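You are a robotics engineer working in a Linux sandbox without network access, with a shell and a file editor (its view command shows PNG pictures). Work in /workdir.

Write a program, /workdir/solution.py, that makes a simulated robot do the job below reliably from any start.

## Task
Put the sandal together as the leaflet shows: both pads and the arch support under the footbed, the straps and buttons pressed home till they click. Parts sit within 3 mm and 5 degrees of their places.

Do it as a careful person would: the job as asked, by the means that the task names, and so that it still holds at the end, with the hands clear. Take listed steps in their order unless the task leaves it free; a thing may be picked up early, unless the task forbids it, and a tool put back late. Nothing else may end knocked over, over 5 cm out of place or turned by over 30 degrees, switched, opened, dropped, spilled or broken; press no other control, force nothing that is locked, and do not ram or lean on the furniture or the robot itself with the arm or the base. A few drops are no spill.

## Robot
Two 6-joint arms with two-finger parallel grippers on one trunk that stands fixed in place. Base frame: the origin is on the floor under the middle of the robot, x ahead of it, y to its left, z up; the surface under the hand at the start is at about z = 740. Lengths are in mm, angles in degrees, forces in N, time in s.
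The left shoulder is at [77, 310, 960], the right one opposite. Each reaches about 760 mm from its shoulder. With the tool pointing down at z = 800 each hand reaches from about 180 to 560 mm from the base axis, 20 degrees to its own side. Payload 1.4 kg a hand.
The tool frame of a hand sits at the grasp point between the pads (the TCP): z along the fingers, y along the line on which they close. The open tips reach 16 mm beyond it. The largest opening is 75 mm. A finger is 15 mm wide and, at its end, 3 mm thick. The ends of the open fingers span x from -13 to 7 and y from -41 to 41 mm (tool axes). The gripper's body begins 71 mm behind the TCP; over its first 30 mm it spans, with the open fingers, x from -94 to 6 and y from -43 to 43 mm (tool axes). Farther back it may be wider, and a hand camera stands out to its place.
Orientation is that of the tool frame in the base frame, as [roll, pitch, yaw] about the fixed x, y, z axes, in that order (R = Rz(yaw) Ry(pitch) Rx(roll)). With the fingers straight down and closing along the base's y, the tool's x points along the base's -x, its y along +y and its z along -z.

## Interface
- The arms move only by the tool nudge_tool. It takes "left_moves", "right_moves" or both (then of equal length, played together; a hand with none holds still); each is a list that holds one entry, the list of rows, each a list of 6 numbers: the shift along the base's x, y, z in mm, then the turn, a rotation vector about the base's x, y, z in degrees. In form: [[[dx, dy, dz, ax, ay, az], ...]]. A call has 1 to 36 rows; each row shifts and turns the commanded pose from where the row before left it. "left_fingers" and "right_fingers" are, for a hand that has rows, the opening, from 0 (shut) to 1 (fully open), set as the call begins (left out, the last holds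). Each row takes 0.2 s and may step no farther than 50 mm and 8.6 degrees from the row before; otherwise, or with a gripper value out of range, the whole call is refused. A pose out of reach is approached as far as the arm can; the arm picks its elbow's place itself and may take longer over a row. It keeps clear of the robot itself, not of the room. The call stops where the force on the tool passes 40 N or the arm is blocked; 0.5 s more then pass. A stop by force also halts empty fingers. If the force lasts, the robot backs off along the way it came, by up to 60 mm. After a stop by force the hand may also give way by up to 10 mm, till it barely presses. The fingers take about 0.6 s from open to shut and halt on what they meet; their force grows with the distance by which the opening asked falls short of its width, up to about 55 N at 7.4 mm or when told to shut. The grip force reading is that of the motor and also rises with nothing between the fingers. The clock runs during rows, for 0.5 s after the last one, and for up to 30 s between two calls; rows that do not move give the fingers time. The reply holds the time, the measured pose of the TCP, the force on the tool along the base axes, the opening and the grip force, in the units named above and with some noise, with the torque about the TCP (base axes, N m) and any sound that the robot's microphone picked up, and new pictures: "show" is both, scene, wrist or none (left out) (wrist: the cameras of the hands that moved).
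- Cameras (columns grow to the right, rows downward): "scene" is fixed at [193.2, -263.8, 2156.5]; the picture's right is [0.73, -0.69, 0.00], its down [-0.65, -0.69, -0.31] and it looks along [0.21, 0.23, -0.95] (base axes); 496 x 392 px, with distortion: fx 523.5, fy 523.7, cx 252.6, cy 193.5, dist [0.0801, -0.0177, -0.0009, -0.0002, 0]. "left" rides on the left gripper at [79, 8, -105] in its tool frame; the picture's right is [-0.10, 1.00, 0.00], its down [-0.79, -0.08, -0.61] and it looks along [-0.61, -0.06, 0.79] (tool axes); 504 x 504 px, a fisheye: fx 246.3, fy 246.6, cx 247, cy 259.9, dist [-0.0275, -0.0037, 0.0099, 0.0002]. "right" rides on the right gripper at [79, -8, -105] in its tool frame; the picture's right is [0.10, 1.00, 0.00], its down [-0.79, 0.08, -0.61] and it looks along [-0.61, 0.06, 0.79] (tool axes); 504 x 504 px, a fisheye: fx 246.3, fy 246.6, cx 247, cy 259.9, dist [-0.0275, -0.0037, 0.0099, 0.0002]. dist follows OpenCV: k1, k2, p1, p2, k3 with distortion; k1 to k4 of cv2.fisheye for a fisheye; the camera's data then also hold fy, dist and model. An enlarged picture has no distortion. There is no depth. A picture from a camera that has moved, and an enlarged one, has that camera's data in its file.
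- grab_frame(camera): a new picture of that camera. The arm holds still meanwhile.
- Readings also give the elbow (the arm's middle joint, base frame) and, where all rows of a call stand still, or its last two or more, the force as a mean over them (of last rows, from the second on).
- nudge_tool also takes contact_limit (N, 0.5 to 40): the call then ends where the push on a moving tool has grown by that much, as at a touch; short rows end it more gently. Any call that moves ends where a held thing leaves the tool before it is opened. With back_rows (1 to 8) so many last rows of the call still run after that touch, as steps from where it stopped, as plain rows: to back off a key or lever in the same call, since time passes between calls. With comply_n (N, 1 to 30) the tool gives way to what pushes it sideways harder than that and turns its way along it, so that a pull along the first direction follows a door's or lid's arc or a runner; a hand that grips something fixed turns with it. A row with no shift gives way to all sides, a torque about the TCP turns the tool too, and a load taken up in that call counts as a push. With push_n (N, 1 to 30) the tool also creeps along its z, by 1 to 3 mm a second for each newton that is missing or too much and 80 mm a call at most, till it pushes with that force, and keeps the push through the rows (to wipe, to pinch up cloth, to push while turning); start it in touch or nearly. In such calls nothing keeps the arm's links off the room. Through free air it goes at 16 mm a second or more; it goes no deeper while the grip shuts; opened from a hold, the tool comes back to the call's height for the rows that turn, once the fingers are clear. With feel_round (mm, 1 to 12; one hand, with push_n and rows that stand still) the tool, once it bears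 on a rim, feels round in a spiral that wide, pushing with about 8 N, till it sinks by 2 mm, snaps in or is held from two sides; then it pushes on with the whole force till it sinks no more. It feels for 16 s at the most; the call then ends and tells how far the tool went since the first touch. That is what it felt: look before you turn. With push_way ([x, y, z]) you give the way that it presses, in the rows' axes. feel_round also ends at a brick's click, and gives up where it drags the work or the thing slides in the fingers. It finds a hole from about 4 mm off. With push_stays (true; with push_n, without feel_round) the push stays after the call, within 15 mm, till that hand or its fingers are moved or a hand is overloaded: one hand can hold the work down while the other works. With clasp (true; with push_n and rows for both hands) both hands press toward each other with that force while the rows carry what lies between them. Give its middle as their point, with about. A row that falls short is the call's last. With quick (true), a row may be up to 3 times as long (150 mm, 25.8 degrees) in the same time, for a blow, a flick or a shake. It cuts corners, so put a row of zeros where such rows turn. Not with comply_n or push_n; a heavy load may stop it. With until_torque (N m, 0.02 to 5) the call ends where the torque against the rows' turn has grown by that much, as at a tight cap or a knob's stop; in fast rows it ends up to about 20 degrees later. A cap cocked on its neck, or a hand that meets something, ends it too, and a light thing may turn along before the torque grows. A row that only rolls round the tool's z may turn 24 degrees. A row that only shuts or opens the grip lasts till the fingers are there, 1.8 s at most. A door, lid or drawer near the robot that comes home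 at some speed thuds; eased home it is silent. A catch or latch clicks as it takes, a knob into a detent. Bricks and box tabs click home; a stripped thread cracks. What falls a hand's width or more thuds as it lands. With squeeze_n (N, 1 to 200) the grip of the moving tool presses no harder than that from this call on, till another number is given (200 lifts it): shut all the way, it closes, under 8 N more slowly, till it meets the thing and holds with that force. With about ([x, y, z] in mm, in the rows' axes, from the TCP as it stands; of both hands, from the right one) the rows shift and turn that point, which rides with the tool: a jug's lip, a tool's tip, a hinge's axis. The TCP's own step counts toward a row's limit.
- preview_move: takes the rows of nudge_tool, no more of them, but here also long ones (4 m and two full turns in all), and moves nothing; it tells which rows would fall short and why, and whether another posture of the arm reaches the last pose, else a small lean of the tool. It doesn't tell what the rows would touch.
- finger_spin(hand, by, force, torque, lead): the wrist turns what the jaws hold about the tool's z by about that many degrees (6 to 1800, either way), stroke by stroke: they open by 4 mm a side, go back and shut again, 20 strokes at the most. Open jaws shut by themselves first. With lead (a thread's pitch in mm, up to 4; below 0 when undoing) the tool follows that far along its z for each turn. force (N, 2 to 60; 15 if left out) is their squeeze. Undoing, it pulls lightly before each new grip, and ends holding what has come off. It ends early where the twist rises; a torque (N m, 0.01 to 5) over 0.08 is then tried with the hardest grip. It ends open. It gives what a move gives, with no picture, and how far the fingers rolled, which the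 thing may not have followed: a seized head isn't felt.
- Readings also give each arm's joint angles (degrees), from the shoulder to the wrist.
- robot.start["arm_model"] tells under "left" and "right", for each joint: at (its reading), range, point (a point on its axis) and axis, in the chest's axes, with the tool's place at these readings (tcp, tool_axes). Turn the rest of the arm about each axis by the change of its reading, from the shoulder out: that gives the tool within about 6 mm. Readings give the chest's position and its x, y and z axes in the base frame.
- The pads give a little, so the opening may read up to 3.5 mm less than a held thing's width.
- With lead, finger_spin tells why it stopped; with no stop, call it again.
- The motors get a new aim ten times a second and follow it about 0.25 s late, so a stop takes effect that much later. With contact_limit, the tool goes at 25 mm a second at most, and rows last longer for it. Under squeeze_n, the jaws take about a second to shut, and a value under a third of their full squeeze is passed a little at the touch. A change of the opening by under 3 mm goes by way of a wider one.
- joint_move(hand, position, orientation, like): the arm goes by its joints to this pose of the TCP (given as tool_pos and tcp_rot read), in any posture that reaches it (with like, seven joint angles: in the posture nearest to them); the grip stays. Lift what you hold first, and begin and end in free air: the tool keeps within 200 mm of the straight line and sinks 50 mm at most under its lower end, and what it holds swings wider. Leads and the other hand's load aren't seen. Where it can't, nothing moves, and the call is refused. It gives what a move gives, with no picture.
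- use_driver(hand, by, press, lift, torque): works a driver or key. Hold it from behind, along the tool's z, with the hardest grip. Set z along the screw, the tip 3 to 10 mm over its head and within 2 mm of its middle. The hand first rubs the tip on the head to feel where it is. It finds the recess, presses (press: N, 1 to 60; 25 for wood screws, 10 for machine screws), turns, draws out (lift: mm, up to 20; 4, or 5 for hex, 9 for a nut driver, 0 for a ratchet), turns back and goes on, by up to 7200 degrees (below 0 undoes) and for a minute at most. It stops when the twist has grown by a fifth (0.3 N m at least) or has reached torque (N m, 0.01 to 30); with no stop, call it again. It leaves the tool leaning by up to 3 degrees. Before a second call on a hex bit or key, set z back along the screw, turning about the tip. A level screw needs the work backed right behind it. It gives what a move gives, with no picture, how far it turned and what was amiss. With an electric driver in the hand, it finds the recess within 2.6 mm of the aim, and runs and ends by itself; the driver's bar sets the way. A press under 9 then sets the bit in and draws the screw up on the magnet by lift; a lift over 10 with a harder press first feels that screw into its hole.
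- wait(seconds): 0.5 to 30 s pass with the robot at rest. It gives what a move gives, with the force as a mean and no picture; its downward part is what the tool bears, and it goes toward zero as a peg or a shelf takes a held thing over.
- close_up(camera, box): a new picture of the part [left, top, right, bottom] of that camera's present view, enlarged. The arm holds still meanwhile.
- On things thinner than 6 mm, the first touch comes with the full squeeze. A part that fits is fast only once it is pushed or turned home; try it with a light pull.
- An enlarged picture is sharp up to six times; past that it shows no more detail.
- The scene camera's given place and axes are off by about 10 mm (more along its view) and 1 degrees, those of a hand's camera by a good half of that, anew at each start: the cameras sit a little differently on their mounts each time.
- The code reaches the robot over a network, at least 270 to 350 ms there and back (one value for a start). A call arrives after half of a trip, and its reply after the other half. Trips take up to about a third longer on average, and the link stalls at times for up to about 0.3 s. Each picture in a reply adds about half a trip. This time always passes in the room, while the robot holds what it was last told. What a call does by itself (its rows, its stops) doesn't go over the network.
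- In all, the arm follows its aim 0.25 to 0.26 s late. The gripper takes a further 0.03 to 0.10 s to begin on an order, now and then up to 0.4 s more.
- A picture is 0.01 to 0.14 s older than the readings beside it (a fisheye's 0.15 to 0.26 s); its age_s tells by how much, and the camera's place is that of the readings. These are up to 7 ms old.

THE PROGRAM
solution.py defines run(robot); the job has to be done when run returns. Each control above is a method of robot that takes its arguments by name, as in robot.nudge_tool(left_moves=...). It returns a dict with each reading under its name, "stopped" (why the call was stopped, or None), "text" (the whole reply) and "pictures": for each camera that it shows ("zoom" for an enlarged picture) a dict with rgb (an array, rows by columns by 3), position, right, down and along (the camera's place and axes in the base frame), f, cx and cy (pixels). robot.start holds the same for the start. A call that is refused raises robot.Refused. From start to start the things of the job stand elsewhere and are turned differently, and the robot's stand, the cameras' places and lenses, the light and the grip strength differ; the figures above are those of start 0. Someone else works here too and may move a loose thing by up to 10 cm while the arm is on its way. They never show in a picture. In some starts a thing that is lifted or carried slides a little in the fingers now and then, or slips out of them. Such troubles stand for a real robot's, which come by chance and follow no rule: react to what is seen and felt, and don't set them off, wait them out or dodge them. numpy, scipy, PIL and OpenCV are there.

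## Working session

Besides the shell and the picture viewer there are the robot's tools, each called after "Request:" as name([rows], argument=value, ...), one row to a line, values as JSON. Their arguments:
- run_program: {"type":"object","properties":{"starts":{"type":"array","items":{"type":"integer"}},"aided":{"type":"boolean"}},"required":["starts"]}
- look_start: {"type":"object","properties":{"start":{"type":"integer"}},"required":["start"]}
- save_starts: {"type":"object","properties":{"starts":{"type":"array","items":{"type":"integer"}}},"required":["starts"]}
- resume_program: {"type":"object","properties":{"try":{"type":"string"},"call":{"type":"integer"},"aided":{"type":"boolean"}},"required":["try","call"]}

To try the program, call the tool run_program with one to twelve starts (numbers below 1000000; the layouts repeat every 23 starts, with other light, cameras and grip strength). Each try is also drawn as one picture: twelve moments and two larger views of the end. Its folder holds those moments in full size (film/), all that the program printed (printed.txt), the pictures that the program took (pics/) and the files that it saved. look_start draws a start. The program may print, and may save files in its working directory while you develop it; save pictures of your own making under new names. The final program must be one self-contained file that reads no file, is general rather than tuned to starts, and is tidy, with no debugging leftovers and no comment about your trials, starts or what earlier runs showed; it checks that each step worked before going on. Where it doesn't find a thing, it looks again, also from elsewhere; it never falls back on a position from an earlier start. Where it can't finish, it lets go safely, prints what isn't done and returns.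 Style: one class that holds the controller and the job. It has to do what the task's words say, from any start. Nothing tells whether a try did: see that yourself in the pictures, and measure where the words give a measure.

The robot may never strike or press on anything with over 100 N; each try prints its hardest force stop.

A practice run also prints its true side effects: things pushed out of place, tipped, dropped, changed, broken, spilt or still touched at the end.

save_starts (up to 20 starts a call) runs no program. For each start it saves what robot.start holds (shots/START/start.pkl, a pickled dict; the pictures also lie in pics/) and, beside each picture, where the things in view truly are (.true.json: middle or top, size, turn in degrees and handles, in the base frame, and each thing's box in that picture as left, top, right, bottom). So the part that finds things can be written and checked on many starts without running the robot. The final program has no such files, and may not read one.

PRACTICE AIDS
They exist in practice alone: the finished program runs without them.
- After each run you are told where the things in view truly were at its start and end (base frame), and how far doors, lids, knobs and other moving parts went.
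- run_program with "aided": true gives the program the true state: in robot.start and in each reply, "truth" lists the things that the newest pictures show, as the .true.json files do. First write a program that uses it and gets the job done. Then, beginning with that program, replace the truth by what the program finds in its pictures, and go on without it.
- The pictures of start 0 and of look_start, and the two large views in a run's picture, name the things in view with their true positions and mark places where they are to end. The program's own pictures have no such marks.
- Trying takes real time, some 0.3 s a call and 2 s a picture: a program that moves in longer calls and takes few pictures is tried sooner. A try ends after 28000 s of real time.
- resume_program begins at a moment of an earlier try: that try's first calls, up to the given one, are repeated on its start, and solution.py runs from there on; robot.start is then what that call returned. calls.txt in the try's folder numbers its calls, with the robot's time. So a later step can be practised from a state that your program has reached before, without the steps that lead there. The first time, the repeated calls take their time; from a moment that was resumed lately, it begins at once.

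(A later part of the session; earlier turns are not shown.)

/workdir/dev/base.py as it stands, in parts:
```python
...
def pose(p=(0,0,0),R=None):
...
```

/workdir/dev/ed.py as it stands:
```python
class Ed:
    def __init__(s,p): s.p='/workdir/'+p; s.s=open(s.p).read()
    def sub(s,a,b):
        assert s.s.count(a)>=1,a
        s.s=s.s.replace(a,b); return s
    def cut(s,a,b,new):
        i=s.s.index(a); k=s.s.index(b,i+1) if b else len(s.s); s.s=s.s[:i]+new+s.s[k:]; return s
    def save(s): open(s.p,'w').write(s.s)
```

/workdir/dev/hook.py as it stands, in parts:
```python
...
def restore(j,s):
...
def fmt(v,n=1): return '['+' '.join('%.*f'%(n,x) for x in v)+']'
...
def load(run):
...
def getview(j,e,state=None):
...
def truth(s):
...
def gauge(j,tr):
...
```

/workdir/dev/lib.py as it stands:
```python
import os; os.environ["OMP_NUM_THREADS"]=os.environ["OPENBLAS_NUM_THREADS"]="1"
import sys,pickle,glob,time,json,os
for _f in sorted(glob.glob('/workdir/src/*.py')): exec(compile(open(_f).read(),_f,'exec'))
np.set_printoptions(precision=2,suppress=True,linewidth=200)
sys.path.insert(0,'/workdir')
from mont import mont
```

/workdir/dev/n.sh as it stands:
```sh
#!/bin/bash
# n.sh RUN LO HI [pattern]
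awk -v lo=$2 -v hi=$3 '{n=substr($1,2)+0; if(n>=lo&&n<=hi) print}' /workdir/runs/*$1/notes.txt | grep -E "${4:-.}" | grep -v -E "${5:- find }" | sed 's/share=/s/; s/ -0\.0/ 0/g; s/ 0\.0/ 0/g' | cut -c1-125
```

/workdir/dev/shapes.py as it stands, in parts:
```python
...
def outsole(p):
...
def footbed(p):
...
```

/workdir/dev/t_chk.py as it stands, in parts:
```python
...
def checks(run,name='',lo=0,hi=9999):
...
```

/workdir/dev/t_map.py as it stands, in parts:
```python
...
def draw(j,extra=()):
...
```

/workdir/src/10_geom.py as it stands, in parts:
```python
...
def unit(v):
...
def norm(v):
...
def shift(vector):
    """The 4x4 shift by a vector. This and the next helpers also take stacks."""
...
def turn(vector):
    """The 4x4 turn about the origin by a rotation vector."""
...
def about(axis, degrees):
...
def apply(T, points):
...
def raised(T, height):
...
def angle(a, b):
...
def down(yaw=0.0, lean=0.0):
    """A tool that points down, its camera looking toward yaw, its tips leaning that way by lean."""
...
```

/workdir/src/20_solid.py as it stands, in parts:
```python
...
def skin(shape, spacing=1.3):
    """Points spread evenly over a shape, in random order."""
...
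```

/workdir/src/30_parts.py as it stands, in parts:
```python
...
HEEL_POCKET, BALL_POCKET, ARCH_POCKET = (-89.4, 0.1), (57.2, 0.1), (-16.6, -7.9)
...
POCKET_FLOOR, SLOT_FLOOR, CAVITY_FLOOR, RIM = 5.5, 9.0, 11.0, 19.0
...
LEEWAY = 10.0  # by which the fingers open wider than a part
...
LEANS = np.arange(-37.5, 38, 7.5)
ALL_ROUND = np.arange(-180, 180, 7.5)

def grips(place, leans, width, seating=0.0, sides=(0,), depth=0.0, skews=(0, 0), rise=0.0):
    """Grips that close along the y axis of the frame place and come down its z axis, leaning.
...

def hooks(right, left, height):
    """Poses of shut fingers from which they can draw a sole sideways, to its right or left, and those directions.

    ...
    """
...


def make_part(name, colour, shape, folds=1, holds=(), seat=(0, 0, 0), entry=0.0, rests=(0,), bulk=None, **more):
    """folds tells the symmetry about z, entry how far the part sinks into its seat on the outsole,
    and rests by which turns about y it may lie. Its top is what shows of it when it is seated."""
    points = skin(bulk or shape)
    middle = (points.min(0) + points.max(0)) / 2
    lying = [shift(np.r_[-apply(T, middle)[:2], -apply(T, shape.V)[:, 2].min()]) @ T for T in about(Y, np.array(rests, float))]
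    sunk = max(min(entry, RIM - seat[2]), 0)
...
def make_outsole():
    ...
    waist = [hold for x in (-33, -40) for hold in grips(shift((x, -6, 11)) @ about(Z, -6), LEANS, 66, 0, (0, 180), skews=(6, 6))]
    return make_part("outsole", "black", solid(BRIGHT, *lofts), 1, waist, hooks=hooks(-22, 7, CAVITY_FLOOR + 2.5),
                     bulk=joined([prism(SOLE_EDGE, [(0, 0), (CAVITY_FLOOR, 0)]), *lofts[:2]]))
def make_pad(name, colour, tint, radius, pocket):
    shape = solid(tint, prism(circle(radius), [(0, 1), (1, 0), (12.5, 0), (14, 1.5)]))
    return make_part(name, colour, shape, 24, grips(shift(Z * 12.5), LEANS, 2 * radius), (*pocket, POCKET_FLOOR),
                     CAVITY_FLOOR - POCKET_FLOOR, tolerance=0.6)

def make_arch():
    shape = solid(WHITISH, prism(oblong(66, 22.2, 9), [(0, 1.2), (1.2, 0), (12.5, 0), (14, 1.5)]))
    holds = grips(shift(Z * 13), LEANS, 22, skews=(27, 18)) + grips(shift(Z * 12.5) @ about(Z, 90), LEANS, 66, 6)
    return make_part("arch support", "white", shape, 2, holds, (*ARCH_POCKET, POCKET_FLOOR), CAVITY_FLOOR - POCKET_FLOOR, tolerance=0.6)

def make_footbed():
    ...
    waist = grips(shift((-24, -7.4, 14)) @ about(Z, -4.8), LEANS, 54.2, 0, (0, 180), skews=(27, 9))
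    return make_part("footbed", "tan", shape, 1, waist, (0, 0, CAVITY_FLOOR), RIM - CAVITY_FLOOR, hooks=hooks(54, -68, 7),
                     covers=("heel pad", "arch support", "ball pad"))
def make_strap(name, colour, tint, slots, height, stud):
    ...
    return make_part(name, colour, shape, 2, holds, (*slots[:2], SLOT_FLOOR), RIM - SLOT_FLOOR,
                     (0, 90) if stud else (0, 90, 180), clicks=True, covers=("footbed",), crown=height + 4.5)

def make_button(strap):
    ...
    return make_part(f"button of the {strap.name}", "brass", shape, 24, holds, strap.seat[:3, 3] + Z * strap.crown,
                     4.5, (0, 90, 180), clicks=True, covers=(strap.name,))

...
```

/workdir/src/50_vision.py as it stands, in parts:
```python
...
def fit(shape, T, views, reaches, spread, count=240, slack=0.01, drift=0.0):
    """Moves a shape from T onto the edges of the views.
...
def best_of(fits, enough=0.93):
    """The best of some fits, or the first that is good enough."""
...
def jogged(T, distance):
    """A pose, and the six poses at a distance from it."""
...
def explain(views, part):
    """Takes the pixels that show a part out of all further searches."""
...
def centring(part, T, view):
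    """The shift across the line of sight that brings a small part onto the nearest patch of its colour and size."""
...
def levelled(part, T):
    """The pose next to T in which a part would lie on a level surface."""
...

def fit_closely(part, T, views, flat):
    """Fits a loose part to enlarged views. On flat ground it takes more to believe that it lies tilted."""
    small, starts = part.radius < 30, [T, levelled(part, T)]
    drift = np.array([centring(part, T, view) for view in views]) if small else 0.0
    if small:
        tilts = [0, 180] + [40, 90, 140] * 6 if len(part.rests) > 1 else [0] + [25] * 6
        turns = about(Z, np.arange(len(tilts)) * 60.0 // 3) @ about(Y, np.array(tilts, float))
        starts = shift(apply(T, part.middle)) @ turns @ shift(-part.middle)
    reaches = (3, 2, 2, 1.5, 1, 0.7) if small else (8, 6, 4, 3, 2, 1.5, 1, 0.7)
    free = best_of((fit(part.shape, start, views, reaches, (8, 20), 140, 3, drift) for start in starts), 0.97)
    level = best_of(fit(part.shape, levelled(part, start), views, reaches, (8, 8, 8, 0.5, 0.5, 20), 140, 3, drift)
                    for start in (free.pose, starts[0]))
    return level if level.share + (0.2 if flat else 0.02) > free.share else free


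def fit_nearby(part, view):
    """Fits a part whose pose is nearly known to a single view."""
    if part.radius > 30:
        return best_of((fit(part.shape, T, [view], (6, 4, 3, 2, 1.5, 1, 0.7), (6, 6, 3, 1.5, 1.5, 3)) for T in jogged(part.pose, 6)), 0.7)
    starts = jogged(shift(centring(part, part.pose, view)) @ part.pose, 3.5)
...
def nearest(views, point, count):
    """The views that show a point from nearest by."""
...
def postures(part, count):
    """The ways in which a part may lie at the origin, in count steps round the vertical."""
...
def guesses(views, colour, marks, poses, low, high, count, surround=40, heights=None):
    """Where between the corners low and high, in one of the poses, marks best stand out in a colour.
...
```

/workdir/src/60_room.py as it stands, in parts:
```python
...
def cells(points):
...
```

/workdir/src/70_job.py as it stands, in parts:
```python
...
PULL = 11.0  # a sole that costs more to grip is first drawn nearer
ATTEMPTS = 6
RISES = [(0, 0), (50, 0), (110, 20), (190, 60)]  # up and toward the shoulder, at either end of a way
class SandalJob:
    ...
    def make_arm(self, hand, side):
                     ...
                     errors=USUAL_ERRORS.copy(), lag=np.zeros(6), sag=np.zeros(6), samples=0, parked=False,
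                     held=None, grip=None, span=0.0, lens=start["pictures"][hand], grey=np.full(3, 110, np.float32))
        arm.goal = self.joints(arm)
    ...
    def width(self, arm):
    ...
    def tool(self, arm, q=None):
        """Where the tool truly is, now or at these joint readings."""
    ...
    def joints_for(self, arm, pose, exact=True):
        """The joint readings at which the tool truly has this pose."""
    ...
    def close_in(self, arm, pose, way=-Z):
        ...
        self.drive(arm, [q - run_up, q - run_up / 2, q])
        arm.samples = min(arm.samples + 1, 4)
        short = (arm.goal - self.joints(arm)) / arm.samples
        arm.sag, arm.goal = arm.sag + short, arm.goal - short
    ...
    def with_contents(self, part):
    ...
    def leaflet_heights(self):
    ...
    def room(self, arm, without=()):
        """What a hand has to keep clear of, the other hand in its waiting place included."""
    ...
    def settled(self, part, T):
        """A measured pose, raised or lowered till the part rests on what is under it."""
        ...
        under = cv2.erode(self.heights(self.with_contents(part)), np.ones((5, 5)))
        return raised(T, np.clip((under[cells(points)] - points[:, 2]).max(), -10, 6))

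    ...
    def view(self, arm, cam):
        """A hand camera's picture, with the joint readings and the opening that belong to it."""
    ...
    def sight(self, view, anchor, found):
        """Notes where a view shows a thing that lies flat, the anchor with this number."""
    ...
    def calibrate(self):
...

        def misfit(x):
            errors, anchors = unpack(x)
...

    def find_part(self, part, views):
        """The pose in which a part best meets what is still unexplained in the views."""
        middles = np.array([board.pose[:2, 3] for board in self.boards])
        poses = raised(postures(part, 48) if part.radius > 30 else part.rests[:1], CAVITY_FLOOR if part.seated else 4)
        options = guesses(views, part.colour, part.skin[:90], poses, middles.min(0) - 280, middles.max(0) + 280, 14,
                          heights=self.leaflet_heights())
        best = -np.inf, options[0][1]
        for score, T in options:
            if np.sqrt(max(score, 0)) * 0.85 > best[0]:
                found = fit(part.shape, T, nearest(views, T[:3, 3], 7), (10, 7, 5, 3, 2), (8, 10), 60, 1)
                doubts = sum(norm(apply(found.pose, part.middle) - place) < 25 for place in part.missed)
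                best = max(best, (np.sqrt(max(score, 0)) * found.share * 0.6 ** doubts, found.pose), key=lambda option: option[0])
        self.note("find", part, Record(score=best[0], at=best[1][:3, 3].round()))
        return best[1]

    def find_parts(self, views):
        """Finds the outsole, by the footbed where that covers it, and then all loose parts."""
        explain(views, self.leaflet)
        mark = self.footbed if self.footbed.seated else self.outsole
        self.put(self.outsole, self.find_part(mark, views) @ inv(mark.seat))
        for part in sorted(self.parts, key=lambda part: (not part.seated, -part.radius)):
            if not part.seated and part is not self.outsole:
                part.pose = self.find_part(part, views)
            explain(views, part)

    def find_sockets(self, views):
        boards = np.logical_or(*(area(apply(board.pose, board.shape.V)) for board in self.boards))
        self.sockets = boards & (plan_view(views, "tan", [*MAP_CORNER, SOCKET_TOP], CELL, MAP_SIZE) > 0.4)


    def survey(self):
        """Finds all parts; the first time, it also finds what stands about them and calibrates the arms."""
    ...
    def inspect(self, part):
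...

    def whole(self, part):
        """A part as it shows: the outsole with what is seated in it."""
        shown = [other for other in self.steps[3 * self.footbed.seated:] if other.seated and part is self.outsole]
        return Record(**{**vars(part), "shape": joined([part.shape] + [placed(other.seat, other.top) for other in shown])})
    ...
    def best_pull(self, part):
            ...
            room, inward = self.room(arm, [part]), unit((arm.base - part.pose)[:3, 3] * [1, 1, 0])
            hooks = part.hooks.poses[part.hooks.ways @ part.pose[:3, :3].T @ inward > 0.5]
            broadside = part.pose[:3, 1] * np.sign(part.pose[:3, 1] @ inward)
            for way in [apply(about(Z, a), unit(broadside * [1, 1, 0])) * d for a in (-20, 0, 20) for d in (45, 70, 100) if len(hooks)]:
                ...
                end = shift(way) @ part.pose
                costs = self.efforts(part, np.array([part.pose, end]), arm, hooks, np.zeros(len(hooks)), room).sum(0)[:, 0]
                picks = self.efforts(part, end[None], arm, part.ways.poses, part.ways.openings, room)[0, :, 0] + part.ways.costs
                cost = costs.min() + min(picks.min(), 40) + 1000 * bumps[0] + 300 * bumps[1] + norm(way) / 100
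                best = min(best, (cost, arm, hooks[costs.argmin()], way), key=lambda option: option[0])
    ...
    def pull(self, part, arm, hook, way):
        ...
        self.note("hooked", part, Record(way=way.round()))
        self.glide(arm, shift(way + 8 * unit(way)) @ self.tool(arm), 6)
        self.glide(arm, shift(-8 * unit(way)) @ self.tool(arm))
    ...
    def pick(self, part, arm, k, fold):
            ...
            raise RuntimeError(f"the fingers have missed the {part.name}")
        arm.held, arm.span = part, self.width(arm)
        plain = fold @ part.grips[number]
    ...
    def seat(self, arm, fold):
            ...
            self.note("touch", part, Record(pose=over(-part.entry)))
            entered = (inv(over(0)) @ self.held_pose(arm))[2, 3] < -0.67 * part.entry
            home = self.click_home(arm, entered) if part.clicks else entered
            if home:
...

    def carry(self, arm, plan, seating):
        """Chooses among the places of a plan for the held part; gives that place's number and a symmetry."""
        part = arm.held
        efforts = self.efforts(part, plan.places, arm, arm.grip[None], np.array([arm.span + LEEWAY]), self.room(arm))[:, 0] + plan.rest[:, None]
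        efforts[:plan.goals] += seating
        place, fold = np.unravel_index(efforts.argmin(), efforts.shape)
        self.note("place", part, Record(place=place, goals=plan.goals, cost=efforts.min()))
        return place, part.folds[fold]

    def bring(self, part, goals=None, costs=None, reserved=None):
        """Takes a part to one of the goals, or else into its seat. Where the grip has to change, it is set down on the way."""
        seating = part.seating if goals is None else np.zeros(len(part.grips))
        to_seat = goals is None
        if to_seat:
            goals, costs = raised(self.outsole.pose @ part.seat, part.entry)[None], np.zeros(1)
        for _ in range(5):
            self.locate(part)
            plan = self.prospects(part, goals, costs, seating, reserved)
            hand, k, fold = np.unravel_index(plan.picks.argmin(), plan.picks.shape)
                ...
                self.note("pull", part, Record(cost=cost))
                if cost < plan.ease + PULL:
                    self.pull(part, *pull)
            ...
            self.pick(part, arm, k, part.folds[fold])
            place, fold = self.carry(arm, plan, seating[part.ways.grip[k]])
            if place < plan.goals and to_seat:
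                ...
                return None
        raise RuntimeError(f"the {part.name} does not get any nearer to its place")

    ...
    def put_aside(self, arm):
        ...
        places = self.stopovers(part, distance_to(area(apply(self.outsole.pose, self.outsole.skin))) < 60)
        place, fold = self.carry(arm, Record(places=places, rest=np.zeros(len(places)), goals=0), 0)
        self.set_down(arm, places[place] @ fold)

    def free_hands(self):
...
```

```bash
cd /workdir && python - <<'E'
exec(open('dev/ed.py').read())
e=Ed('src/30_parts.py')
e.sub("entry=0.0, rests=(0,), bulk=None","entry=0.0, rests=(), bulk=None")
e.sub("and rests by which turns about y it may lie.","and rests by which turns it may lie other than upright.")
e.sub("for T in about(Y, np.array(rests, float))]","for T in turn([np.zeros(3), *rests])]")
e.sub("""    return make_part(name, colour, shape, 24, grips(shift(Z * 12.5), LEANS, 2 * radius), (*pocket, POCKET_FLOOR),
                     CAVITY_FLOOR - POCKET_FLOOR, tolerance=0.6)""","""    holds = grips(shift(Z * 12.5), LEANS, 2 * radius) + grips(shift(Z * 9), STEEP, 2 * radius, 10)
    return make_part(name, colour, shape, 24, holds, (*pocket, POCKET_FLOOR), CAVITY_FLOOR - POCKET_FLOOR, [90 * Y], tolerance=0.6)""")
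e.sub("""grips(shift(Z * 12.5) @ about(Z, 90), LEANS, 66, 6)
    return make_part("arch support", "white", shape, 2, holds, (*ARCH_POCKET, POCKET_FLOOR), CAVITY_FLOOR - POCKET_FLOOR, tolerance=0.6)""","""grips(shift(Z * 12.5) @ about(Z, 90), np.r_[LEANS, STEEP], 66, 6)
    return make_part("arch support", "white", shape, 2, holds, (*ARCH_POCKET, POCKET_FLOOR), CAVITY_FLOOR - POCKET_FLOOR, [90 * X], tolerance=0.6)""")
e.sub("ALL_ROUND = np.arange(-180, 180, 7.5)","STEEP = np.array([-60, -52.5, -45, 45, 52.5, 60])\nALL_ROUND = np.arange(-180, 180, 7.5)")
e.sub("(0, 90) if stud else (0, 90, 180)","[90 * Y] if stud else [90 * Y, 180 * Y]").sub("4.5, (0, 90, 180), clicks","4.5, [90 * Y, 180 * Y], clicks")
e.save()
e=Ed('src/50_vision.py')
e.cut("def fit_closely(","def fit_nearby(",'''def fit_closely(part, T, views, flat):
    """Fits a loose part to enlarged views. On flat ground it takes more to believe that it lies tilted."""
    middle, small = apply(T, part.middle), part.radius < 40
    drift = np.array([centring(part, T, view) for view in views]) if small else 0.0
    if len(part.folds) > 2:
        tilts = [0] + [180] * (len(part.rests) > 2) + [30] * 6 + [90] * 6 + [140] * 6 * (len(part.rests) > 2)
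        starts = shift(middle) @ about(Z, np.arange(len(tilts)) * 60.0) @ about(Y, np.array(tilts, float)) @ shift(-part.middle)
    else:
        level = levelled(part, T)
        length = level[:3, np.ptp(part.skin, axis=0).argmax()]
        starts = [level, T, *shift(middle) @ about(length, np.array([-25.0, 25, -50, 50, 90])) @ shift(-middle) @ level]
    reaches = (3, 2, 2, 1.5, 1, 0.7) if part.radius < 30 else (8, 6, 4, 3, 2, 1.5, 1, 0.7)
    free = best_of((fit(part.shape, start, views, reaches, (8, 20), 140, 3, drift) for start in starts), 0.95 if small else 0.8)
    level = best_of(fit(part.shape, levelled(part, start), views, reaches, (8, 8, 8, 0.5, 0.5, 20), 140, 3, drift)
                    for start in (free.pose, starts[0]))
    return level if level.share + (0.2 if flat else 0.02) > free.share else free


''')
e.save()
e=Ed('src/70_job.py')
e.sub("np.clip((under[cells(points)] - points[:, 2]).max(), -10, 6)","np.clip((under[cells(points)] - points[:, 2]).max(), -10, 10)")
e.sub("""        arm.samples = min(arm.samples + 1, 4)
""","""        if norm((self.tool(arm) - pose)[:3, 3]) > 30:
            raise RuntimeError(f"the {arm.hand} hand does not get where it should")
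        arm.samples = min(arm.samples + 1, 4)
""")
e.sub("held=None, grip=None, span=0.0,","held=None, grip=None, span=0.0, picked_at=None,")
e.sub("arm.held, arm.span = part, self.width(arm)","arm.held, arm.span, arm.picked_at = part, self.width(arm), self.tool(arm)")
e.cut("    def carry(","    def bring(",'''    def carry(self, arm, plan, seating):
        """Chooses among the places of a plan for the held part; gives its pose there and whether that is a goal.

        Where none can be reached with this grip, the part goes back to where it was.
        """
        part = arm.held
        efforts = self.efforts(part, plan.places, arm, arm.grip[None], np.array([arm.span + LEEWAY]), self.room(arm))[:, 0] + plan.rest[:, None]
        efforts[:plan.goals] += seating
        if efforts.min(initial=np.inf) == np.inf:
            return self.settled(part, arm.picked_at @ inv(arm.grip)), False
        place, fold = np.unravel_index(efforts.argmin(), efforts.shape)
        self.note("place", part, Record(place=place, goals=plan.goals, cost=efforts.min()))
        return plan.places[place] @ part.folds[fold], place < plan.goals

''')
e.cut("            place, fold = self.carry(arm, plan, seating[","        raise RuntimeError(f\"the {part.name} does not get any",'''            pose, arrived = self.carry(arm, plan, seating[part.ways.grip[k]])
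            if arrived and to_seat:
                return self.seat(arm, inv(goals[0]) @ pose)
            self.set_down(arm, pose)
            if arrived:
                return None
''')
e.sub("""        place, fold = self.carry(arm, Record(places=places, rest=np.zeros(len(places)), goals=0), 0)
        self.set_down(arm, places[place] @ fold)
""","""        self.set_down(arm, self.carry(arm, Record(places=places, rest=np.zeros(len(places)), goals=0), 0)[0])
""")
e.sub("""            entered = (inv(over(0)) @ self.held_pose(arm))[2, 3] < -0.67 * part.entry
""","""            off = (self.held_pose(arm) - over(0))[:3, 3]
            entered = off[2] < -0.67 * part.entry and norm(off[:2]) < 10
""")
e.save()
E
cat > dev/t_chk2.py <<'E'
exec(open('/workdir/dev/t_chk.py').read().split("if __name__")[0])
for d in sorted(sum((glob.glob('/workdir/runs/'+r) for r in sys.argv[1:]),[])):
    run=os.path.basename(d)
    for j,e,part,views,work,tr in checks(run):
        R=[]; j.note=lambda k,p,f:R.append(f)
        for v in views: j.misfit(part,work,v)
        key='button' if 'button' in part.name else part.name[:4]
        z=sorted([t for t in tr if key in t['name'] and 'board' not in t['name']],key=lambda t:norm(t['centre']-apply(work@part.seat,part.middle)))[:1]
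        print(run[-3:],e['call'],part.name[:4],'old %.1f %.2f |'%(e['found']['off'],e['found']['share']),' '.join('%.1f s%.2f w%.2f'%(f.off,f.share,f.work) for f in R),[(t['centre'][2],t['tilt']) for t in z])
E
python - <<'E'
exec(open('/workdir/dev/ed.py').read())
e=Ed('src/70_job.py')
e.cut("    def misfit(","    def carry(",'''    def misfit(self, part, work, view):
        """How far a view shows a seated part from its place, across the line of sight."""
        rest = self.whole(self.outsole, part).shape
        view.blockers = [apply(inv(view.pose) @ work @ part.seat, part.top.V)[part.top.triangles]]
        work = fit(rest, work, [view], (6, 4, 3, 2, 1.5, 1, 0.7), (4, 4, 3, 1, 1, 2), 400)
        view.blockers = [apply(inv(view.pose) @ work.pose, rest.V)[rest.triangles]] * part.clicks
        found = best_of((fit(part.top, T, [view], (3, 2, 1.5, 1, 0.7), (2, 2)) for T in jogged(work.pose @ part.seat, 3)), 0.7)
        seen, due = (apply(inv(view.pose) @ T, part.top.V) for T in (found.pose, work.pose @ part.seat))
        off = np.linalg.norm(np.cross(seen, unit(due)), axis=1).mean()
        self.note("check", part, Record(off=off, share=found.share, work=work.share))
        return off if found.share > 0.5 else np.inf

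    def check(self, part, work, views):
        """Makes sure that a part sits in its place; where the views leave a doubt, it looks from elsewhere."""
        def in_place(views):
            return min(self.misfit(part, work, view) for view in views) < (5 if part.clicks else 2)

        if not in_place(views) and not in_place(self.inspect(part)):
            part.seated = False
            raise RuntimeError(f"the {part.name} does not sit in its place")

''')
e.sub('''    def whole(self, part):
        """A part as it shows: the outsole with what is seated in it."""
        shown = [other for other in self.steps[3 * self.footbed.seated:] if other.seated and part is self.outsole]''','''    def whole(self, part, but=None):
        """A part as it shows: the outsole with what is seated in it."""
        shown = [other for other in self.with_contents(part)[1 + 3 * self.footbed.seated:] if other is not but]''')
e.save()
E
(python dev/t_chk2.py '021*' > /tmp/o1 2>&1 &); python dev/t_chk2.py '022*' > /tmp/o2 2>&1; cat /tmp/o1 /tmp/o2
```

```text
Traceback (most recent call last):
  File "/workdir/dev/t_chk2.py", line 6, in <module>
    for v in views: j.misfit(part,work,v)
                    ~~~~~~~~^^^^^^^^^^^^^
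  File "/workdir/src/70_job.py", line 740, in misfit
    for view in views:
                ^^^^^
TypeError: 'types.SimpleNamespace' object is not iterable
Traceback (most recent call last):
  File "/workdir/dev/t_chk2.py", line 6, in <module>
    for v in views: j.misfit(part,work,v)
                    ~~~~~~~~^^^^^^^^^^^^^
  File "/workdir/src/70_job.py", line 740, in misfit
    for view in views:
                ^^^^^
TypeError: 'types.SimpleNamespace' object is not iterableTraceback (most recent call last):
  File "<stdin>", line 25, in <module>
  File "<string>", line 4, in sub
AssertionError:     def whole(self, part):
        """A part as it shows: the outsole with what is seated in it."""
        shown = [other for other in self.steps[3 * self.footbed.seated:] if other.seated and part is self.outsole]
```

```bash
cd /workdir && grep -n "def " src/70_job.py | tr -s ' ' | cut -d'(' -f1 | tr '\n' ' '; grep -n -A4 "def whole" src/70_job.py | cat -A | cut -c1-160
```

```text
15: def __init__ 31: def make_arm 43: def read_tool 47: def joints 50: def width 53: def tool 57: def joints_for 62: def nudge 76: def listen 87: def start_afresh 91: def drive 103: def glide 110: def close_in 124: def press 130: def set_fingers 133: def joint_path 143: def lifted 148: def route 163: def travel 170: def follow_route 175: def park 179: def lookout 185: def standing 191: def with_contents 194: def table_top 198: def leaflet_heights 203: def ground 217: def heights 223: def room 230: def settled 236: def vantage 258: def view 266: def robot_mask 286: def picture 289: def close_up 297: def look_at 304: def fit_mount 314: def sight 321: def calibrate 330: def unpack 335: def misfit 346: def find_boards 365: def measure_grey 383: def look_round 399: def find_leaflet 406: def find_part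 421: def find_parts 431: def find_sockets 436: def survey 449: def inspect 457: def locate 469: def put 476: def whole 481: def note 486: def efforts 504: def resting 515: def stopovers 534: def prospects 549: def best_pull 568: def work_places 594: def measure_grip 610: def come_to 625: def pull 634: def pick 651: def held_pose 654: def withdraw 659: def let_go 662: def set_down 673: def aim 688: def hover 697: def click_home 706: def seat 710: def over 737: def misfit 752: def check 759: def carry 773: def bring 802: def to_do 805: def place_outsole 828: def review 835: def put_aside 841: def free_hands 850: def assemble 859: def attempt 869: def retire 874: def run 883:def run 476:    def whole(self, part):$
477-        """A part as it shows: the outsole with what is seated in it."""$
478-        shown = [other for other in self.steps[3 * self.footbed.seated:] if other.seated and part is self.outsole]$
479-        return Record(**{**vars(part), "shape": joined([part.shape] + [placed(other.seat, other.top) for other in shown])})$
480-$
```

```bash
cd /workdir && python - <<'E'
exec(open('/workdir/dev/ed.py').read())
e=Ed('src/70_job.py')
e.cut("    def misfit(self","    def carry(",'''    def misfit(self, part, work, view):
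        """How far a view shows a seated part from its place, across the line of sight."""
        rest = self.whole(self.outsole, part).shape
        view.blockers = [apply(inv(view.pose) @ work @ part.seat, part.top.V)[part.top.triangles]]
        work = fit(rest, work, [view], (6, 4, 3, 2, 1.5, 1, 0.7), (4, 4, 3, 1, 1, 2), 400)
        view.blockers = [apply(inv(view.pose) @ work.pose, rest.V)[rest.triangles]] * part.clicks
        found = best_of((fit(part.top, T, [view], (3, 2, 1.5, 1, 0.7), (2, 2)) for T in jogged(work.pose @ part.seat, 3)), 0.7)
        seen, due = (apply(inv(view.pose) @ T, part.top.V) for T in (found.pose, work.pose @ part.seat))
        off = np.linalg.norm(np.cross(seen, unit(due)), axis=1).mean()
        self.note("check", part, Record(off=off, share=found.share, work=work.share))
        return off if found.share > 0.5 else np.inf

    def check(self, part, work, views):
        """Makes sure that a part sits in its place; where the views leave a doubt, it looks from elsewhere."""
        def in_place(views):
            return min(self.misfit(part, work, view) for view in views) < (5 if part.clicks else 2)

        if not in_place(views) and not in_place(self.inspect(part)):
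            part.seated = False
            raise RuntimeError(f"the {part.name} does not sit in its place")

''')
e.sub('''    def whole(self, part):
        """A part as it shows: the outsole with what is seated in it."""
        shown = [other for other in self.steps[3 * self.footbed.seated:] if other.seated and part is self.outsole]''','''    def whole(self, part, but=None):
        """A part as it shows: the outsole with what is seated in it."""
        shown = [other for other in self.with_contents(part)[1 + 3 * self.footbed.seated:] if other is not but]''')
e.save()
e=Ed('dev/ed.py'); e.sub("        i=s.s.index(a)","        assert s.s.count(a)==1,a\n        i=s.s.index(a)").save()
E
(python dev/t_chk2.py '021*' > /tmp/o1 2>&1 &); python dev/t_chk2.py '022*' > /tmp/o2 2>&1; cat /tmp/o1 /tmp/o2 | tr -d '[]()' | awk '{printf "%s%s", $0, (NR%2?"   ||   ":"\n")}'
```

```text
164 75 heel old 1.4 1.00 | 2.7 s1.00 w0.48 753.0, 0   ||   164 107 arch old 4.2 0.89 | 0.5 s1.00 w0.41 753.0, 0
164 112 arch old 1.5 0.60 | 0.6 s1.00 w0.70 0.7 s1.00 w0.81 753.0, 0   ||   164 141 ball old 0.8 1.00 | 0.3 s1.00 w0.86 753.0, 0
164 172 foot old 1.2 0.98 | 0.4 s0.97 w0.72 761.0, 0   ||   164 202 toe  old 1.2 1.00 | 0.7 s1.00 w0.80 776.0, 0
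164 230 midd old 1.5 0.98 | 0.4 s0.99 w0.79 785.0, 0   ||   164 258 inst old 1.4 0.99 | 0.3 s0.97 w0.85 792.0, 0
164 287 butt old 3.2 0.90 | 0.4 s0.92 w0.90 822.0, 0   ||   164 362 butt old 2.4 0.97 | 0.3 s0.93 w0.78 836.0, 0
166 94 heel old 0.6 1.00 | 1.0 s1.00 w0.80 753.0, 0   ||   166 123 arch old 2.0 0.77 | 0.8 s1.00 w0.44 753.0, 0
166 155 ball old 0.5 0.98 | 1.0 s0.98 w0.50 753.0, 0   ||   166 178 foot old 1.7 1.00 | 0.3 s1.00 w0.76 761.0, 0
166 217 toe  old 1.5 0.99 | 0.8 s0.98 w0.64 776.0, 0   ||   166 289 midd old 1.2 0.99 | 0.4 s0.98 w0.82 785.0, 0
166 318 inst old 0.9 0.94 | 0.2 s0.96 w0.85 792.0, 0   ||   166 346 butt old 3.0 0.92 | 0.1 s0.95 w0.82 822.0, 0
166 522 butt old 3.1 0.96 | 0.5 s0.97 w0.80 836.0, 0   ||   169 95 heel old 1.0 1.00 | 0.7 s0.99 w0.60 753.0, 0
174 74 heel old 0.9 1.00 | 0.7 s1.00 w0.86 753.0, 0   ||   174 200 arch old 2.0 0.72 | 0.8 s1.00 w0.80 753.0, 0
174 232 ball old 1.0 1.00 | 2.3 s1.00 w0.65 753.0, 0   ||   174 258 foot old 1.2 0.97 | 0.8 s0.98 w0.74 761.0, 0
174 296 toe  old 1.0 1.00 | 0.8 s1.00 w0.64 776.0, 0   ||   174 326 midd old 1.0 0.97 | 0.3 s0.97 w0.82 785.0, 0
174 357 inst old 2.0 0.99 | 0.7 s0.97 w0.78 792.0, 0   ||   174 385 butt old 3.1 0.93 | 0.2 s0.96 w0.90 822.0, 0
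174 415 butt old 3.9 0.95 | 0.3 s0.97 w0.63 836.0, 0   ||   176 75 heel old 1.7 1.00 | 0.4 s1.00 w0.91 753.0, 0
180 72 heel old 1.5 1.00 | 0.4 s1.00 w0.73 753.0, 0   ||   161 295 heel old 0.8 1.00 | 0.6 s1.00 w0.96 753.0, 0
161 338 arch old 1.6 0.85 | 0.4 s1.00 w0.60 753.0, 0   ||   161 377 ball old 1.7 1.00 | 0.5 s1.00 w0.69 753.0, 0
161 400 foot old 1.6 0.94 | 0.6 s0.93 w0.72 761.0, 0   ||   161 444 foot old 1.6 0.79 | 1.3 s0.95 w0.89 1.1 s0.99 w0.90 761.0, 0
161 487 foot old 1.4 0.66 | 1.3 s0.94 w0.88 1.0 s0.99 w0.90 761.0, 0   ||   170 74 heel old 0.8 1.00 | 0.7 s1.00 w0.91 753.0, 0
170 132 arch old 2.0 0.75 | 0.3 s1.00 w0.73 753.0, 0   ||   170 178 heel old 2.7 0.78 | 0.8 s1.00 w0.86 0.7 s1.00 w0.90 753.0, 0
170 178 arch old 6.9 0.58 | 0.5 s1.00 w0.84 0.3 s1.00 w0.88 753.0, 0   ||   170 182 arch old 9.7 0.64 | 0.4 s1.00 w0.66 0.4 s0.99 w0.69 753.0, 0
170 221 heel old 1.7 0.85 | 0.7 s1.00 w0.80 0.8 s1.00 w0.88 753.0, 0   ||   170 264 heel old 1.9 0.93 | 0.7 s1.00 w0.81 0.7 s1.00 w0.89 753.0, 0
170 307 heel old 1.5 1.00 | 0.6 s1.00 w0.79 0.7 s1.00 w0.89 753.0, 0   ||   170 350 heel old 1.7 0.80 | 0.7 s1.00 w0.80 0.7 s1.00 w0.89 753.0, 0
170 389 arch old 2.0 0.75 | 0.8 s1.00 w0.81 753.0, 0   ||   170 423 ball old 0.8 0.99 | 0.5 s0.99 w0.60 753.0, 0
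170 480 foot old 2.1 0.96 | 0.7 s0.96 w0.71 761.0, 0   ||   170 525 toe  old 0.9 0.99 | 0.6 s0.99 w0.75 776.0, 0
171 69 heel old 0.6 1.00 | 0.4 s1.00 w0.91 753.0, 0   ||   171 184 heel old 2.2 0.84 | 0.2 s1.00 w0.95 0.1 s1.00 w0.86 753.0, 0
171 251 heel old 2.2 0.79 | 0.3 s1.00 w0.94 0.1 s1.00 w0.86 753.0, 0   ||   171 277 arch old 1.1 0.80 | 0.5 s1.00 w0.79 753.0, 0
171 325 heel old 2.9 0.81 | 0.2 s1.00 w0.92 0.1 s1.00 w0.86 753.0, 0   ||   171 325 arch old 2.3 0.85 | 0.5 s1.00 w0.92 0.4 s1.00 w0.86 753.0, 0
171 354 ball old 1.6 1.00 | 0.4 s1.00 w0.92 753.0, 0   ||   171 392 foot old 2.0 0.99 | 0.6 s1.00 w0.71 761.0, 0
171 456 foot old 2.8 0.86 | 0.8 s1.00 w0.88 0.8 s1.00 w0.69 761.0, 0   ||   171 506 toe  old 1.6 0.96 | 0.6 s0.95 w0.76 776.0, 0
171 532 midd old 0.9 0.96 | 0.3 s0.97 w0.59 785.0, 0   ||   171 575 inst old 1.6 0.98 | 0.4 s0.98 w0.64 792.0, 0
173 254 heel old 0.5 1.00 | 0.2 s1.00 w0.82 753.0, 0   ||   173 280 arch old 0.8 0.91 | 0.8 s1.00 w0.70 753.0, 0
173 334 ball old 1.6 1.00 | 0.4 s1.00 w0.58 753.0, 0   ||   173 357 foot old 0.8 0.98 | 0.8 s0.98 w0.80 761.0, 0
173 391 toe  old 3.2 1.00 | 1.1 s0.99 w0.80 776.0, 0   ||   173 418 midd old 1.3 0.97 | 0.2 s0.97 w0.88 785.0, 0
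173 444 inst old 1.7 0.96 | 0.5 s0.97 w0.77 792.0, 0   ||   179 196 heel old 2.4 1.00 | 0.3 s1.00 w0.90 753.0, 0
179 348 heel old 2.9 0.78 | 0.6 s1.00 w0.98 0.5 s1.00 w0.98 753.0, 0   ||   179 374 arch old 1.0 0.72 | 0.4 s1.00 w0.57 753.0, 0
179 399 ball old 1.6 1.00 | 0.8 s1.00 w0.87 753.0, 0   ||   179 434 foot old 1.9 1.00 | 1.1 s1.00 w0.83 761.0, 0
179 461 toe  old 1.4 0.99 | 0.7 s0.99 w0.65 776.0, 0   ||   179 488 midd old 1.5 0.87 | 0.5 s0.87 w0.75 785.0, 0
179 555 inst old 1.1 0.97 | 0.7 s0.97 w0.78 792.0, 0   ||   179 584 butt old 2.5 0.88 | 0.9 s0.88 w0.93 822.0, 0
181 71 heel old 0.8 1.00 | 2.4 s1.00 w0.73 753.0, 0   ||   181 107 arch old 3.5 0.38 | 4.0 s0.47 w0.72 751.0, 90
181 112 arch old 5.5 0.45 | 5.4 s0.72 w0.80 5.4 s0.56 w0.80 751.0, 90   ||   181 151 heel old 0.9 0.77 | 0.8 s1.00 w0.93 0.6 s1.00 w0.94 753.0, 0
181 194 heel old 1.8 0.89 | 0.8 s1.00 w0.95 0.6 s1.00 w0.94 753.0, 0   ||   181 237 heel old 1.6 0.78 | 0.8 s1.00 w0.92 0.6 s1.00 w0.92 753.0, 0
181 280 heel old 1.5 0.81 | 0.7 s1.00 w0.94 0.6 s1.00 w0.93 753.0, 0   ||   181 323 heel old 1.1 0.81 | 0.7 s1.00 w0.94 0.5 s1.00 w0.93 753.0, 0
185 69 heel old 1.7 1.00 | 0.4 s1.00 w0.98 753.0, 0   ||   185 97 arch old 0.9 0.71 | 1.0 s1.00 w0.60 753.0, 0
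185 124 ball old 0.5 1.00 | 0.2 s1.00 w0.84 753.0, 0   ||   185 209 heel old 1.8 0.75 | 0.8 s1.00 w0.89 0.6 s1.00 w0.93 753.0, 0
185 209 arch old 4.9 0.75 | 0.9 s1.00 w0.89 0.8 s1.00 w0.97 753.0, 0   ||   185 213 arch old 6.8 0.50 | 0.7 s1.00 w0.71 0.8 s1.00 w0.86 753.0, 0
185 252 heel old 1.1 0.74 | 0.6 s1.00 w0.89 0.5 s1.00 w0.90 753.0, 0   ||   185 252 ball old 1.3 0.88 | 0.2 s1.00 w0.89 0.3 s1.00 w0.88 753.0, 0
185 295 heel old 1.2 0.76 | 0.6 s1.00 w0.90 0.5 s1.00 w0.88 753.0, 0   ||   185 295 ball old 1.4 0.93 | 0.2 s1.00 w0.90 0.3 s1.00 w0.88 753.0, 0
185 338 heel old 1.3 0.73 | 0.7 s1.00 w0.90 0.6 s1.00 w0.88 753.0, 0   ||   185 338 ball old 1.9 0.80 | 0.2 s1.00 w0.88 0.4 s1.00 w0.88 753.0, 0
185 381 heel old 1.1 0.81 | 0.6 s1.00 w0.89 0.6 s1.00 w0.88 753.0, 0   ||   185 381 ball old 1.1 0.99 | 0.2 s1.00 w0.87 0.3 s1.00 w0.88 753.0, 0
188 90 heel old 2.9 1.00 | 1.8 s1.00 w0.52 753.0, 0   ||   188 221 heel old 1.1 0.86 | 0.4 s1.00 w0.87 0.3 s1.00 w0.92 753.0, 0
188 246 arch old 0.8 0.74 | 0.5 s1.00 w0.79 753.0, 0   ||   188 273 ball old 4.6 1.00 | 0.8 s1.00 w0.68 753.0, 0
188 277 ball old 10.2 0.44 | 0.6 s1.00 w0.76 0.9 s1.00 w0.82 753.0, 0   ||   188 315 heel old 0.8 0.99 | 0.4 s1.00 w0.83 0.3 s1.00 w0.90 753.0, 0
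188 315 arch old 1.8 0.82 | 0.7 s1.00 w0.84 0.5 s1.00 w0.89 753.0, 0   ||   188 358 heel old 1.1 1.00 | 0.4 s1.00 w0.81 0.3 s1.00 w0.91 753.0, 0
188 358 arch old 1.3 0.87 | 0.7 s1.00 w0.84 0.5 s1.00 w0.91 753.0, 0   ||   188 401 heel old 1.0 1.00 | 0.4 s1.00 w0.81 0.3 s1.00 w0.91 753.0, 0
188 401 arch old 1.2 0.86 | 0.8 s1.00 w0.82 0.4 s1.00 w0.92 753.0, 0   ||   188 444 heel old 2.0 1.00 | 0.4 s1.00 w0.83 0.3 s1.00 w0.91 753.0, 0
188 444 arch old 2.1 0.91 | 0.8 s1.00 w0.83 0.5 s1.00 w0.90 753.0, 0   ||   
```

```bash
cd /workdir && python - <<'E'
exec(open('/workdir/dev/ed.py').read())
e=Ed('src/70_job.py')
e.cut("    def find_part(self","    def find_sockets(",'''    def find_part(self, part, views):
        """The pose in which a part best meets what is still unexplained in the views.

        The outsole is sought by the footbed where that covers it. Near where a part was, it is likelier.
        """
        mark = self.footbed if part is self.outsole and self.footbed.seated else part
        marks = apply(mark.seat if mark.seated else np.eye(4), mark.skin[:90])
        middles = np.array([board.pose[:2, 3] for board in self.boards])
        poses = raised(postures(part, 48) if part.radius > 30 else part.rests[:1], 4)
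        options = guesses(views, mark.colour, marks, poses, middles.min(0) - 280, middles.max(0) + 280, 14, heights=self.leaflet_heights())
        shape, best = self.whole(part).shape, (-np.inf, options[0][1])
        for score, T in options:
            score = np.sqrt(max(score, 0)) * 0.5 ** sum(norm(apply(T, part.middle) - place) < 25 for place in part.missed)
            if part.pose is not None and norm((T - part.pose)[:2, 3]) > 130:
                score *= 0.7
            if score * 0.85 > best[0]:
                found = fit(shape, T, nearest(views, T[:3, 3], 7), (10, 7, 5, 3, 2), (8, 10), 60, 1)
                best = max(best, (score * found.share, found.pose), key=lambda option: option[0])
        self.note("find", part, Record(score=best[0], at=best[1][:3, 3].round()))
        return best[1]

    def find_parts(self, views):
        explain(views, self.leaflet)
        for part in sorted([self.outsole] + self.to_do(), key=lambda part: -part.radius):
            self.put(part, self.find_part(part, views))
            for found in self.with_contents(part):
                explain(views, found)

''')
e.sub("""MAP_SIZE) > 0.4)


    def survey""","""MAP_SIZE) > 0.4)

    def survey""")
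e.save()
E
cat > dev/t_sv.py <<'E'
exec(open('/workdir/dev/hook.py').read())
def rounds(run):
    j,log=load(run); vs=[e for e in log if e['kind']=='view' and 'look_round' in e['by'] and e['cam'].get('model')=='fisheye']
    sur=[e for e in log if e['kind']=='survey'][0]; restore(j,sur['state']); W=gauge(j,truth(int(run.split('start')[1])))
    for k in range(0,len(vs)-15,16):
        st=sur['state'] if k==0 else vs[k]['state']
        views=[getview(j,e,st) for e in vs[k:k+16]]
        tr=[t for x in log if x['kind']=='call' and vs[k]['call']<=x['call']<=vs[k+15]['call'] for t in x['reply'].get('truth') or []]
        if k==0:
            for p in j.parts: p.pose=None
        yield k//16,j,views,W,tr
def errors(j,W,tr):
    out=[]
    for p in j.parts:
        key='button' if 'button' in p.name else 'outsole' if p is j.outsole else p.name[:4]
        c=apply(inv(W)@p.pose,p.middle); d=[norm((c-t['centre'])[:2]) for t in tr if key in t['name'] and 'board' not in t['name']]
        out.append(min(d,default=-1))
    return out
if __name__=='__main__':
  only=sys.argv[1]
  for d in sorted(sum((glob.glob('/workdir/runs/'+r) for r in sys.argv[2:]),[])):
    run=os.path.basename(d)
    for k,j,views,W,tr in rounds(run):
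        if only=='first' and k: break
        if only=='straps' and not j.steps[4].seated: continue
        R={}; j.note=lambda kind,p,f:R.__setitem__(p.name,f.score); j.find_parts(views)
        print(run[-3:],k,' '.join('%s%s %.2f/%d'%('**' if e>15 else '',p.name[:2],R[p.name],e) for p,e in zip(j.parts,errors(j,W,tr)) if p.name in R),flush=True)
E
(python dev/t_sv.py straps '021*' '022*' > /tmp/o1 2>&1 &); time python dev/t_sv.py first '021*' '022*' > /tmp/o2 2>&1; cat /tmp/o1 /tmp/o2
```

```text
164 1 ou 0.37/0 bu 0.40/0
166 1 ou 0.47/1 mi 0.20/1 in 0.64/1 bu 0.43/2 bu 0.15/0
166 2 **ou 0.07/90 bu 0.45/2
171 5 ou 0.10/8 bu 0.58/0 bu 0.56/1
173 4 ou 0.10/11 bu 0.43/1 bu 0.52/3
173 5 **ou 0.06/15 bu 0.40/1 bu 0.48/4
179 4 ou 0.06/14 bu 0.48/1
179 5 ou 0.06/14 bu 0.47/2
164 0 ou 0.44/1 he 0.59/1 ar 0.54/2 ba 0.60/1 fo 0.58/1 to 0.68/1 mi 0.58/0 in 0.63/0 bu 0.46/1 bu 0.36/0
166 0 ou 0.43/0 he 0.57/2 ar 0.65/1 ba 0.62/0 fo 0.56/2 to 0.71/1 mi 0.14/13 in 0.62/2 bu 0.46/2 bu 0.20/0
169 0 ou 0.41/1 he 0.48/0 ar 0.37/1 ba 0.62/1 fo 0.55/1 to 0.68/2 mi 0.45/2 in 0.57/1 bu 0.51/1 bu 0.51/1
174 0 ou 0.40/0 he 0.67/0 ar 0.49/1 ba 0.66/1 fo 0.58/0 to 0.64/0 mi 0.59/0 in 0.63/0 bu 0.47/1 bu 0.46/0
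176 0 ou 0.38/1 he 0.60/2 ar 0.47/2 ba 0.50/2 fo 0.48/0 to 0.65/1 mi 0.50/2 in 0.61/2 bu 0.49/0 bu 0.47/0
180 0 ou 0.47/0 he 0.54/1 ar 0.50/1 ba 0.58/1 fo 0.52/0 to 0.70/0 mi 0.59/0 in 0.70/1 bu 0.49/1 bu 0.32/1
161 0 ou 0.36/1 he 0.58/4 ar 0.63/4 ba 0.59/1 fo 0.53/3 to 0.62/3 mi 0.41/1 in 0.69/4 bu 0.55/2 bu 0.51/2
170 0 ou 0.44/1 he 0.62/1 ar 0.73/1 ba 0.61/3 fo 0.58/0 to 0.70/1 mi 0.35/1 in 0.61/1 bu 0.51/1 bu 0.46/3
171 0 ou 0.45/0 he 0.64/1 ar 0.43/1 ba 0.58/1 fo 0.60/1 to 0.66/2 mi 0.49/0 in 0.56/1 bu 0.61/0 bu 0.57/1
173 0 ou 0.35/2 he 0.54/1 ar 0.63/6 ba 0.63/5 fo 0.55/5 to 0.72/5 mi 0.52/5 in 0.60/5 bu 0.52/3 bu 0.51/3
179 0 ou 0.38/1 he 0.61/4 ar 0.47/3 ba 0.62/3 fo 0.55/1 to 0.68/3 mi 0.57/2 in 0.59/1 bu 0.59/4 bu 0.54/1
181 0 ou 0.38/1 he 0.52/0 ar 0.57/4 ba 0.61/4 fo 0.58/3 to 0.68/4 mi 0.58/3 in 0.66/5 bu 0.50/6 bu 0.46/3
185 0 ou 0.44/0 he 0.56/0 ar 0.37/1 ba 0.53/3 fo 0.56/4 to 0.74/1 mi 0.47/2 in 0.49/2 bu 0.39/1 bu 0.39/3
188 0 ou 0.46/1 he 0.62/0 ar 0.62/2 ba 0.60/3 fo 0.57/2 to 0.65/3 mi 0.44/2 in 0.68/2 bu 0.38/2 bu 0.35/2
real	3m20.469s
user	3m15.956s
sys	0m2.953s
```

```bash
cd /workdir && python - <<'E'
exec(open('/workdir/dev/ed.py').read())
e=Ed('src/70_job.py')
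e.sub("mark = self.footbed if part is self.outsole and self.footbed.seated else part","mark = [other for other in self.with_contents(part) if other.colour in (part.colour, \"tan\", \"red\")][-1]")
e.sub("The outsole is sought by the footbed where that covers it.","The outsole is sought by the footbed or the toe strap where those cover it.")
e.save()
E
(python dev/t_sv.py straps '021*' '022_start171' > /tmp/o1 2>&1 &); python dev/t_sv.py straps '022_start17[39]' > /tmp/o2 2>&1; sleep 10; cat /tmp/o1 /tmp/o2; dev/n.sh 022_start170 520 600 . xx
```

```text
164 1 ou 0.60/0 bu 0.40/0
166 1 ou 0.60/1 mi 0.20/1 in 0.64/1 bu 0.43/2 bu 0.15/0
166 2 ou 0.57/0 bu 0.45/2
173 4 ou 0.41/2 bu 0.43/1 bu 0.52/3
173 5 ou 0.40/2 bu 0.40/1 bu 0.48/4
179 4 ou 0.39/0 bu 0.48/1
179 5 ou 0.42/1 bu 0.47/2
#520 toe  ready [0.1 -0.2 15.3 -0.2 -0.3 0] F[-0 -0 4]
     #521  snap
#521 toe  touch [0.2 1.3 -2.1 0.4 -0.3 -0.3] F[-3 -3 13]
#525 toe  check  off=0.88 step=[ 0.1 -0.6  0.1 -0.   0.2 -0.3] s0.99 work=0.72
#529 midd locate d[2.0 -1.3 -1.4 0.7 -2.3 0.5] tilt 5 s0.87
#529 midd plan  hand=1 k=314 cost=3.66 ease=1.36 skew=0.00
#532 midd pregrasp d[-3.2 3.3 1.6 -0.4 -0.1 -0.1] tilt 5 s0.09
```

```bash
cd /workdir && python - <<'E'
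exec(open('/workdir/dev/ed.py').read())
e=Ed('src/30_parts.py')
e.cut("def hooks(right","def make_part(",'''def hooks(right, left, height, dip):
    """Poses of shut fingers from which they can draw a sole sideways, to its right or left; those directions; and costs.

    The tips stand level with the sole's centre of mass, at these values of y, and bear down by dip as they draw.
    The more the fingers slope, the sooner they ride up.
    """
    poses, ways, costs = map(np.array, zip(*(
        (shift((7, y, height)) @ down(side * 90 + yaw, lean) @ about(Z, roll) @ shift(-16 * Z), -side * Y, ((lean + abs(roll) / 6) / 15) ** 2)
        for side, y in ((1, right), (-1, left)) for yaw in range(-30, 31, 15) for lean in range(8, 45, 6) for roll in (-90, 0, 90))))
    return Record(poses=poses, ways=ways, costs=costs, dip=dip)


''')
e.sub("hooks(-22, 7, CAVITY_FLOOR + 2.5)","hooks(-22, 7, CAVITY_FLOOR + 1.5, 6)").sub("hooks(54, -68, 7)","hooks(54, -68, 7, 0)")
e.save()
e=Ed('src/70_job.py')
e.sub("""            hooks = part.hooks.poses[part.hooks.ways @ part.pose[:3, :3].T @ inward > 0.5]
""","""            usable = part.hooks.ways @ part.pose[:3, :3].T @ inward > 0.5
            hooks = part.hooks.poses[usable]
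""")
e.sub("np.zeros(len(hooks)), room).sum(0)[:, 0]","np.zeros(len(hooks)), room).sum(0)[:, 0] + part.hooks.costs[usable]")
e.sub("1000 * bumps[0] + 300 * bumps[1] + norm(way) / 100","1000 * bumps[0] + 40 * bumps[1] ** 0.5 + norm(way) / 100")
e.sub("shift(way + 8 * unit(way)) @ self.tool(arm), 6)","shift(way + 8 * unit(way) - part.hooks.dip * Z) @ self.tool(arm), 6)")
e.sub("if cost < plan.ease + PULL:","if cost < plan.ease + 1.5 * PULL:")
e.sub("""            self.locate(part)
            plan =""","""            views = self.locate(part)
            if to_seat and self.has_dropped_in(part, views):
                part.seated = True
                return self.put(self.outsole, self.outsole.pose)
            plan =""")
e.sub("    def carry(",'''    def has_dropped_in(self, part, views):
        """Whether a part that needs no click already lies in its place."""
        near = norm((part.pose - self.outsole.pose @ part.seat)[:2, 3]) < 12
        return near and not part.clicks and max(self.misfit(part, self.outsole.pose, view) for view in views) < 1.5

    def carry(''')
e.sub("ATTEMPTS = 6","ATTEMPTS = 8")
e.save()
E
cat > dev/t_bp.py <<'E'
exec(open('/workdir/dev/hook.py').read())
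for run in sys.argv[1:]:
    j,log=load(run); e=[x for x in log if x['kind']=='plan' and x['part']=='outsole']
    if not e: continue
    restore(j,e[0]['state']); t=time.time(); c,arm,hook,way=j.best_pull(j.outsole); T=j.outsole.pose@hook
    print(run,'ease %.1f'%e[0]['found']['ease'],'pull %.1f'%c,arm.hand,'lean %.0f'%angle(T[:3,2],-Z),'y',fmt(hook[:3,1]),way.round(),j.joints_for(arm,T).round(),'%.1fs'%(time.time()-t))
E
python dev/t_bp.py 022_start161 022_start173 022_start179 022_start171 022_start188
```

```text
022_start161 ease inf pull 7.6 right lean 32 y [-1.0 -0.3 0.0] [-67. -20.   0.] [25. 59. 53. 33.  5. 10.] 0.5s
022_start173 ease inf pull 15.4 right lean 38 y [0.9 0.5 0.0] [-100.   -2.    0.] [27. 67. 41. 31. -5. -5.] 0.4s
022_start179 ease 18.9 pull 8.3 left lean 32 y [-0.9 0.5 0.0] [-67.  22.   0.] [-33.  61.  51.  35.  -4.  -7.] 0.5s
022_start188 ease 2.5 pull 3.2 right lean 8 y [-0.9 0.5 0.0] [-25. -38.   0.] [ 17.  46.  76.  50.  -5. -31.] 0.5s
```

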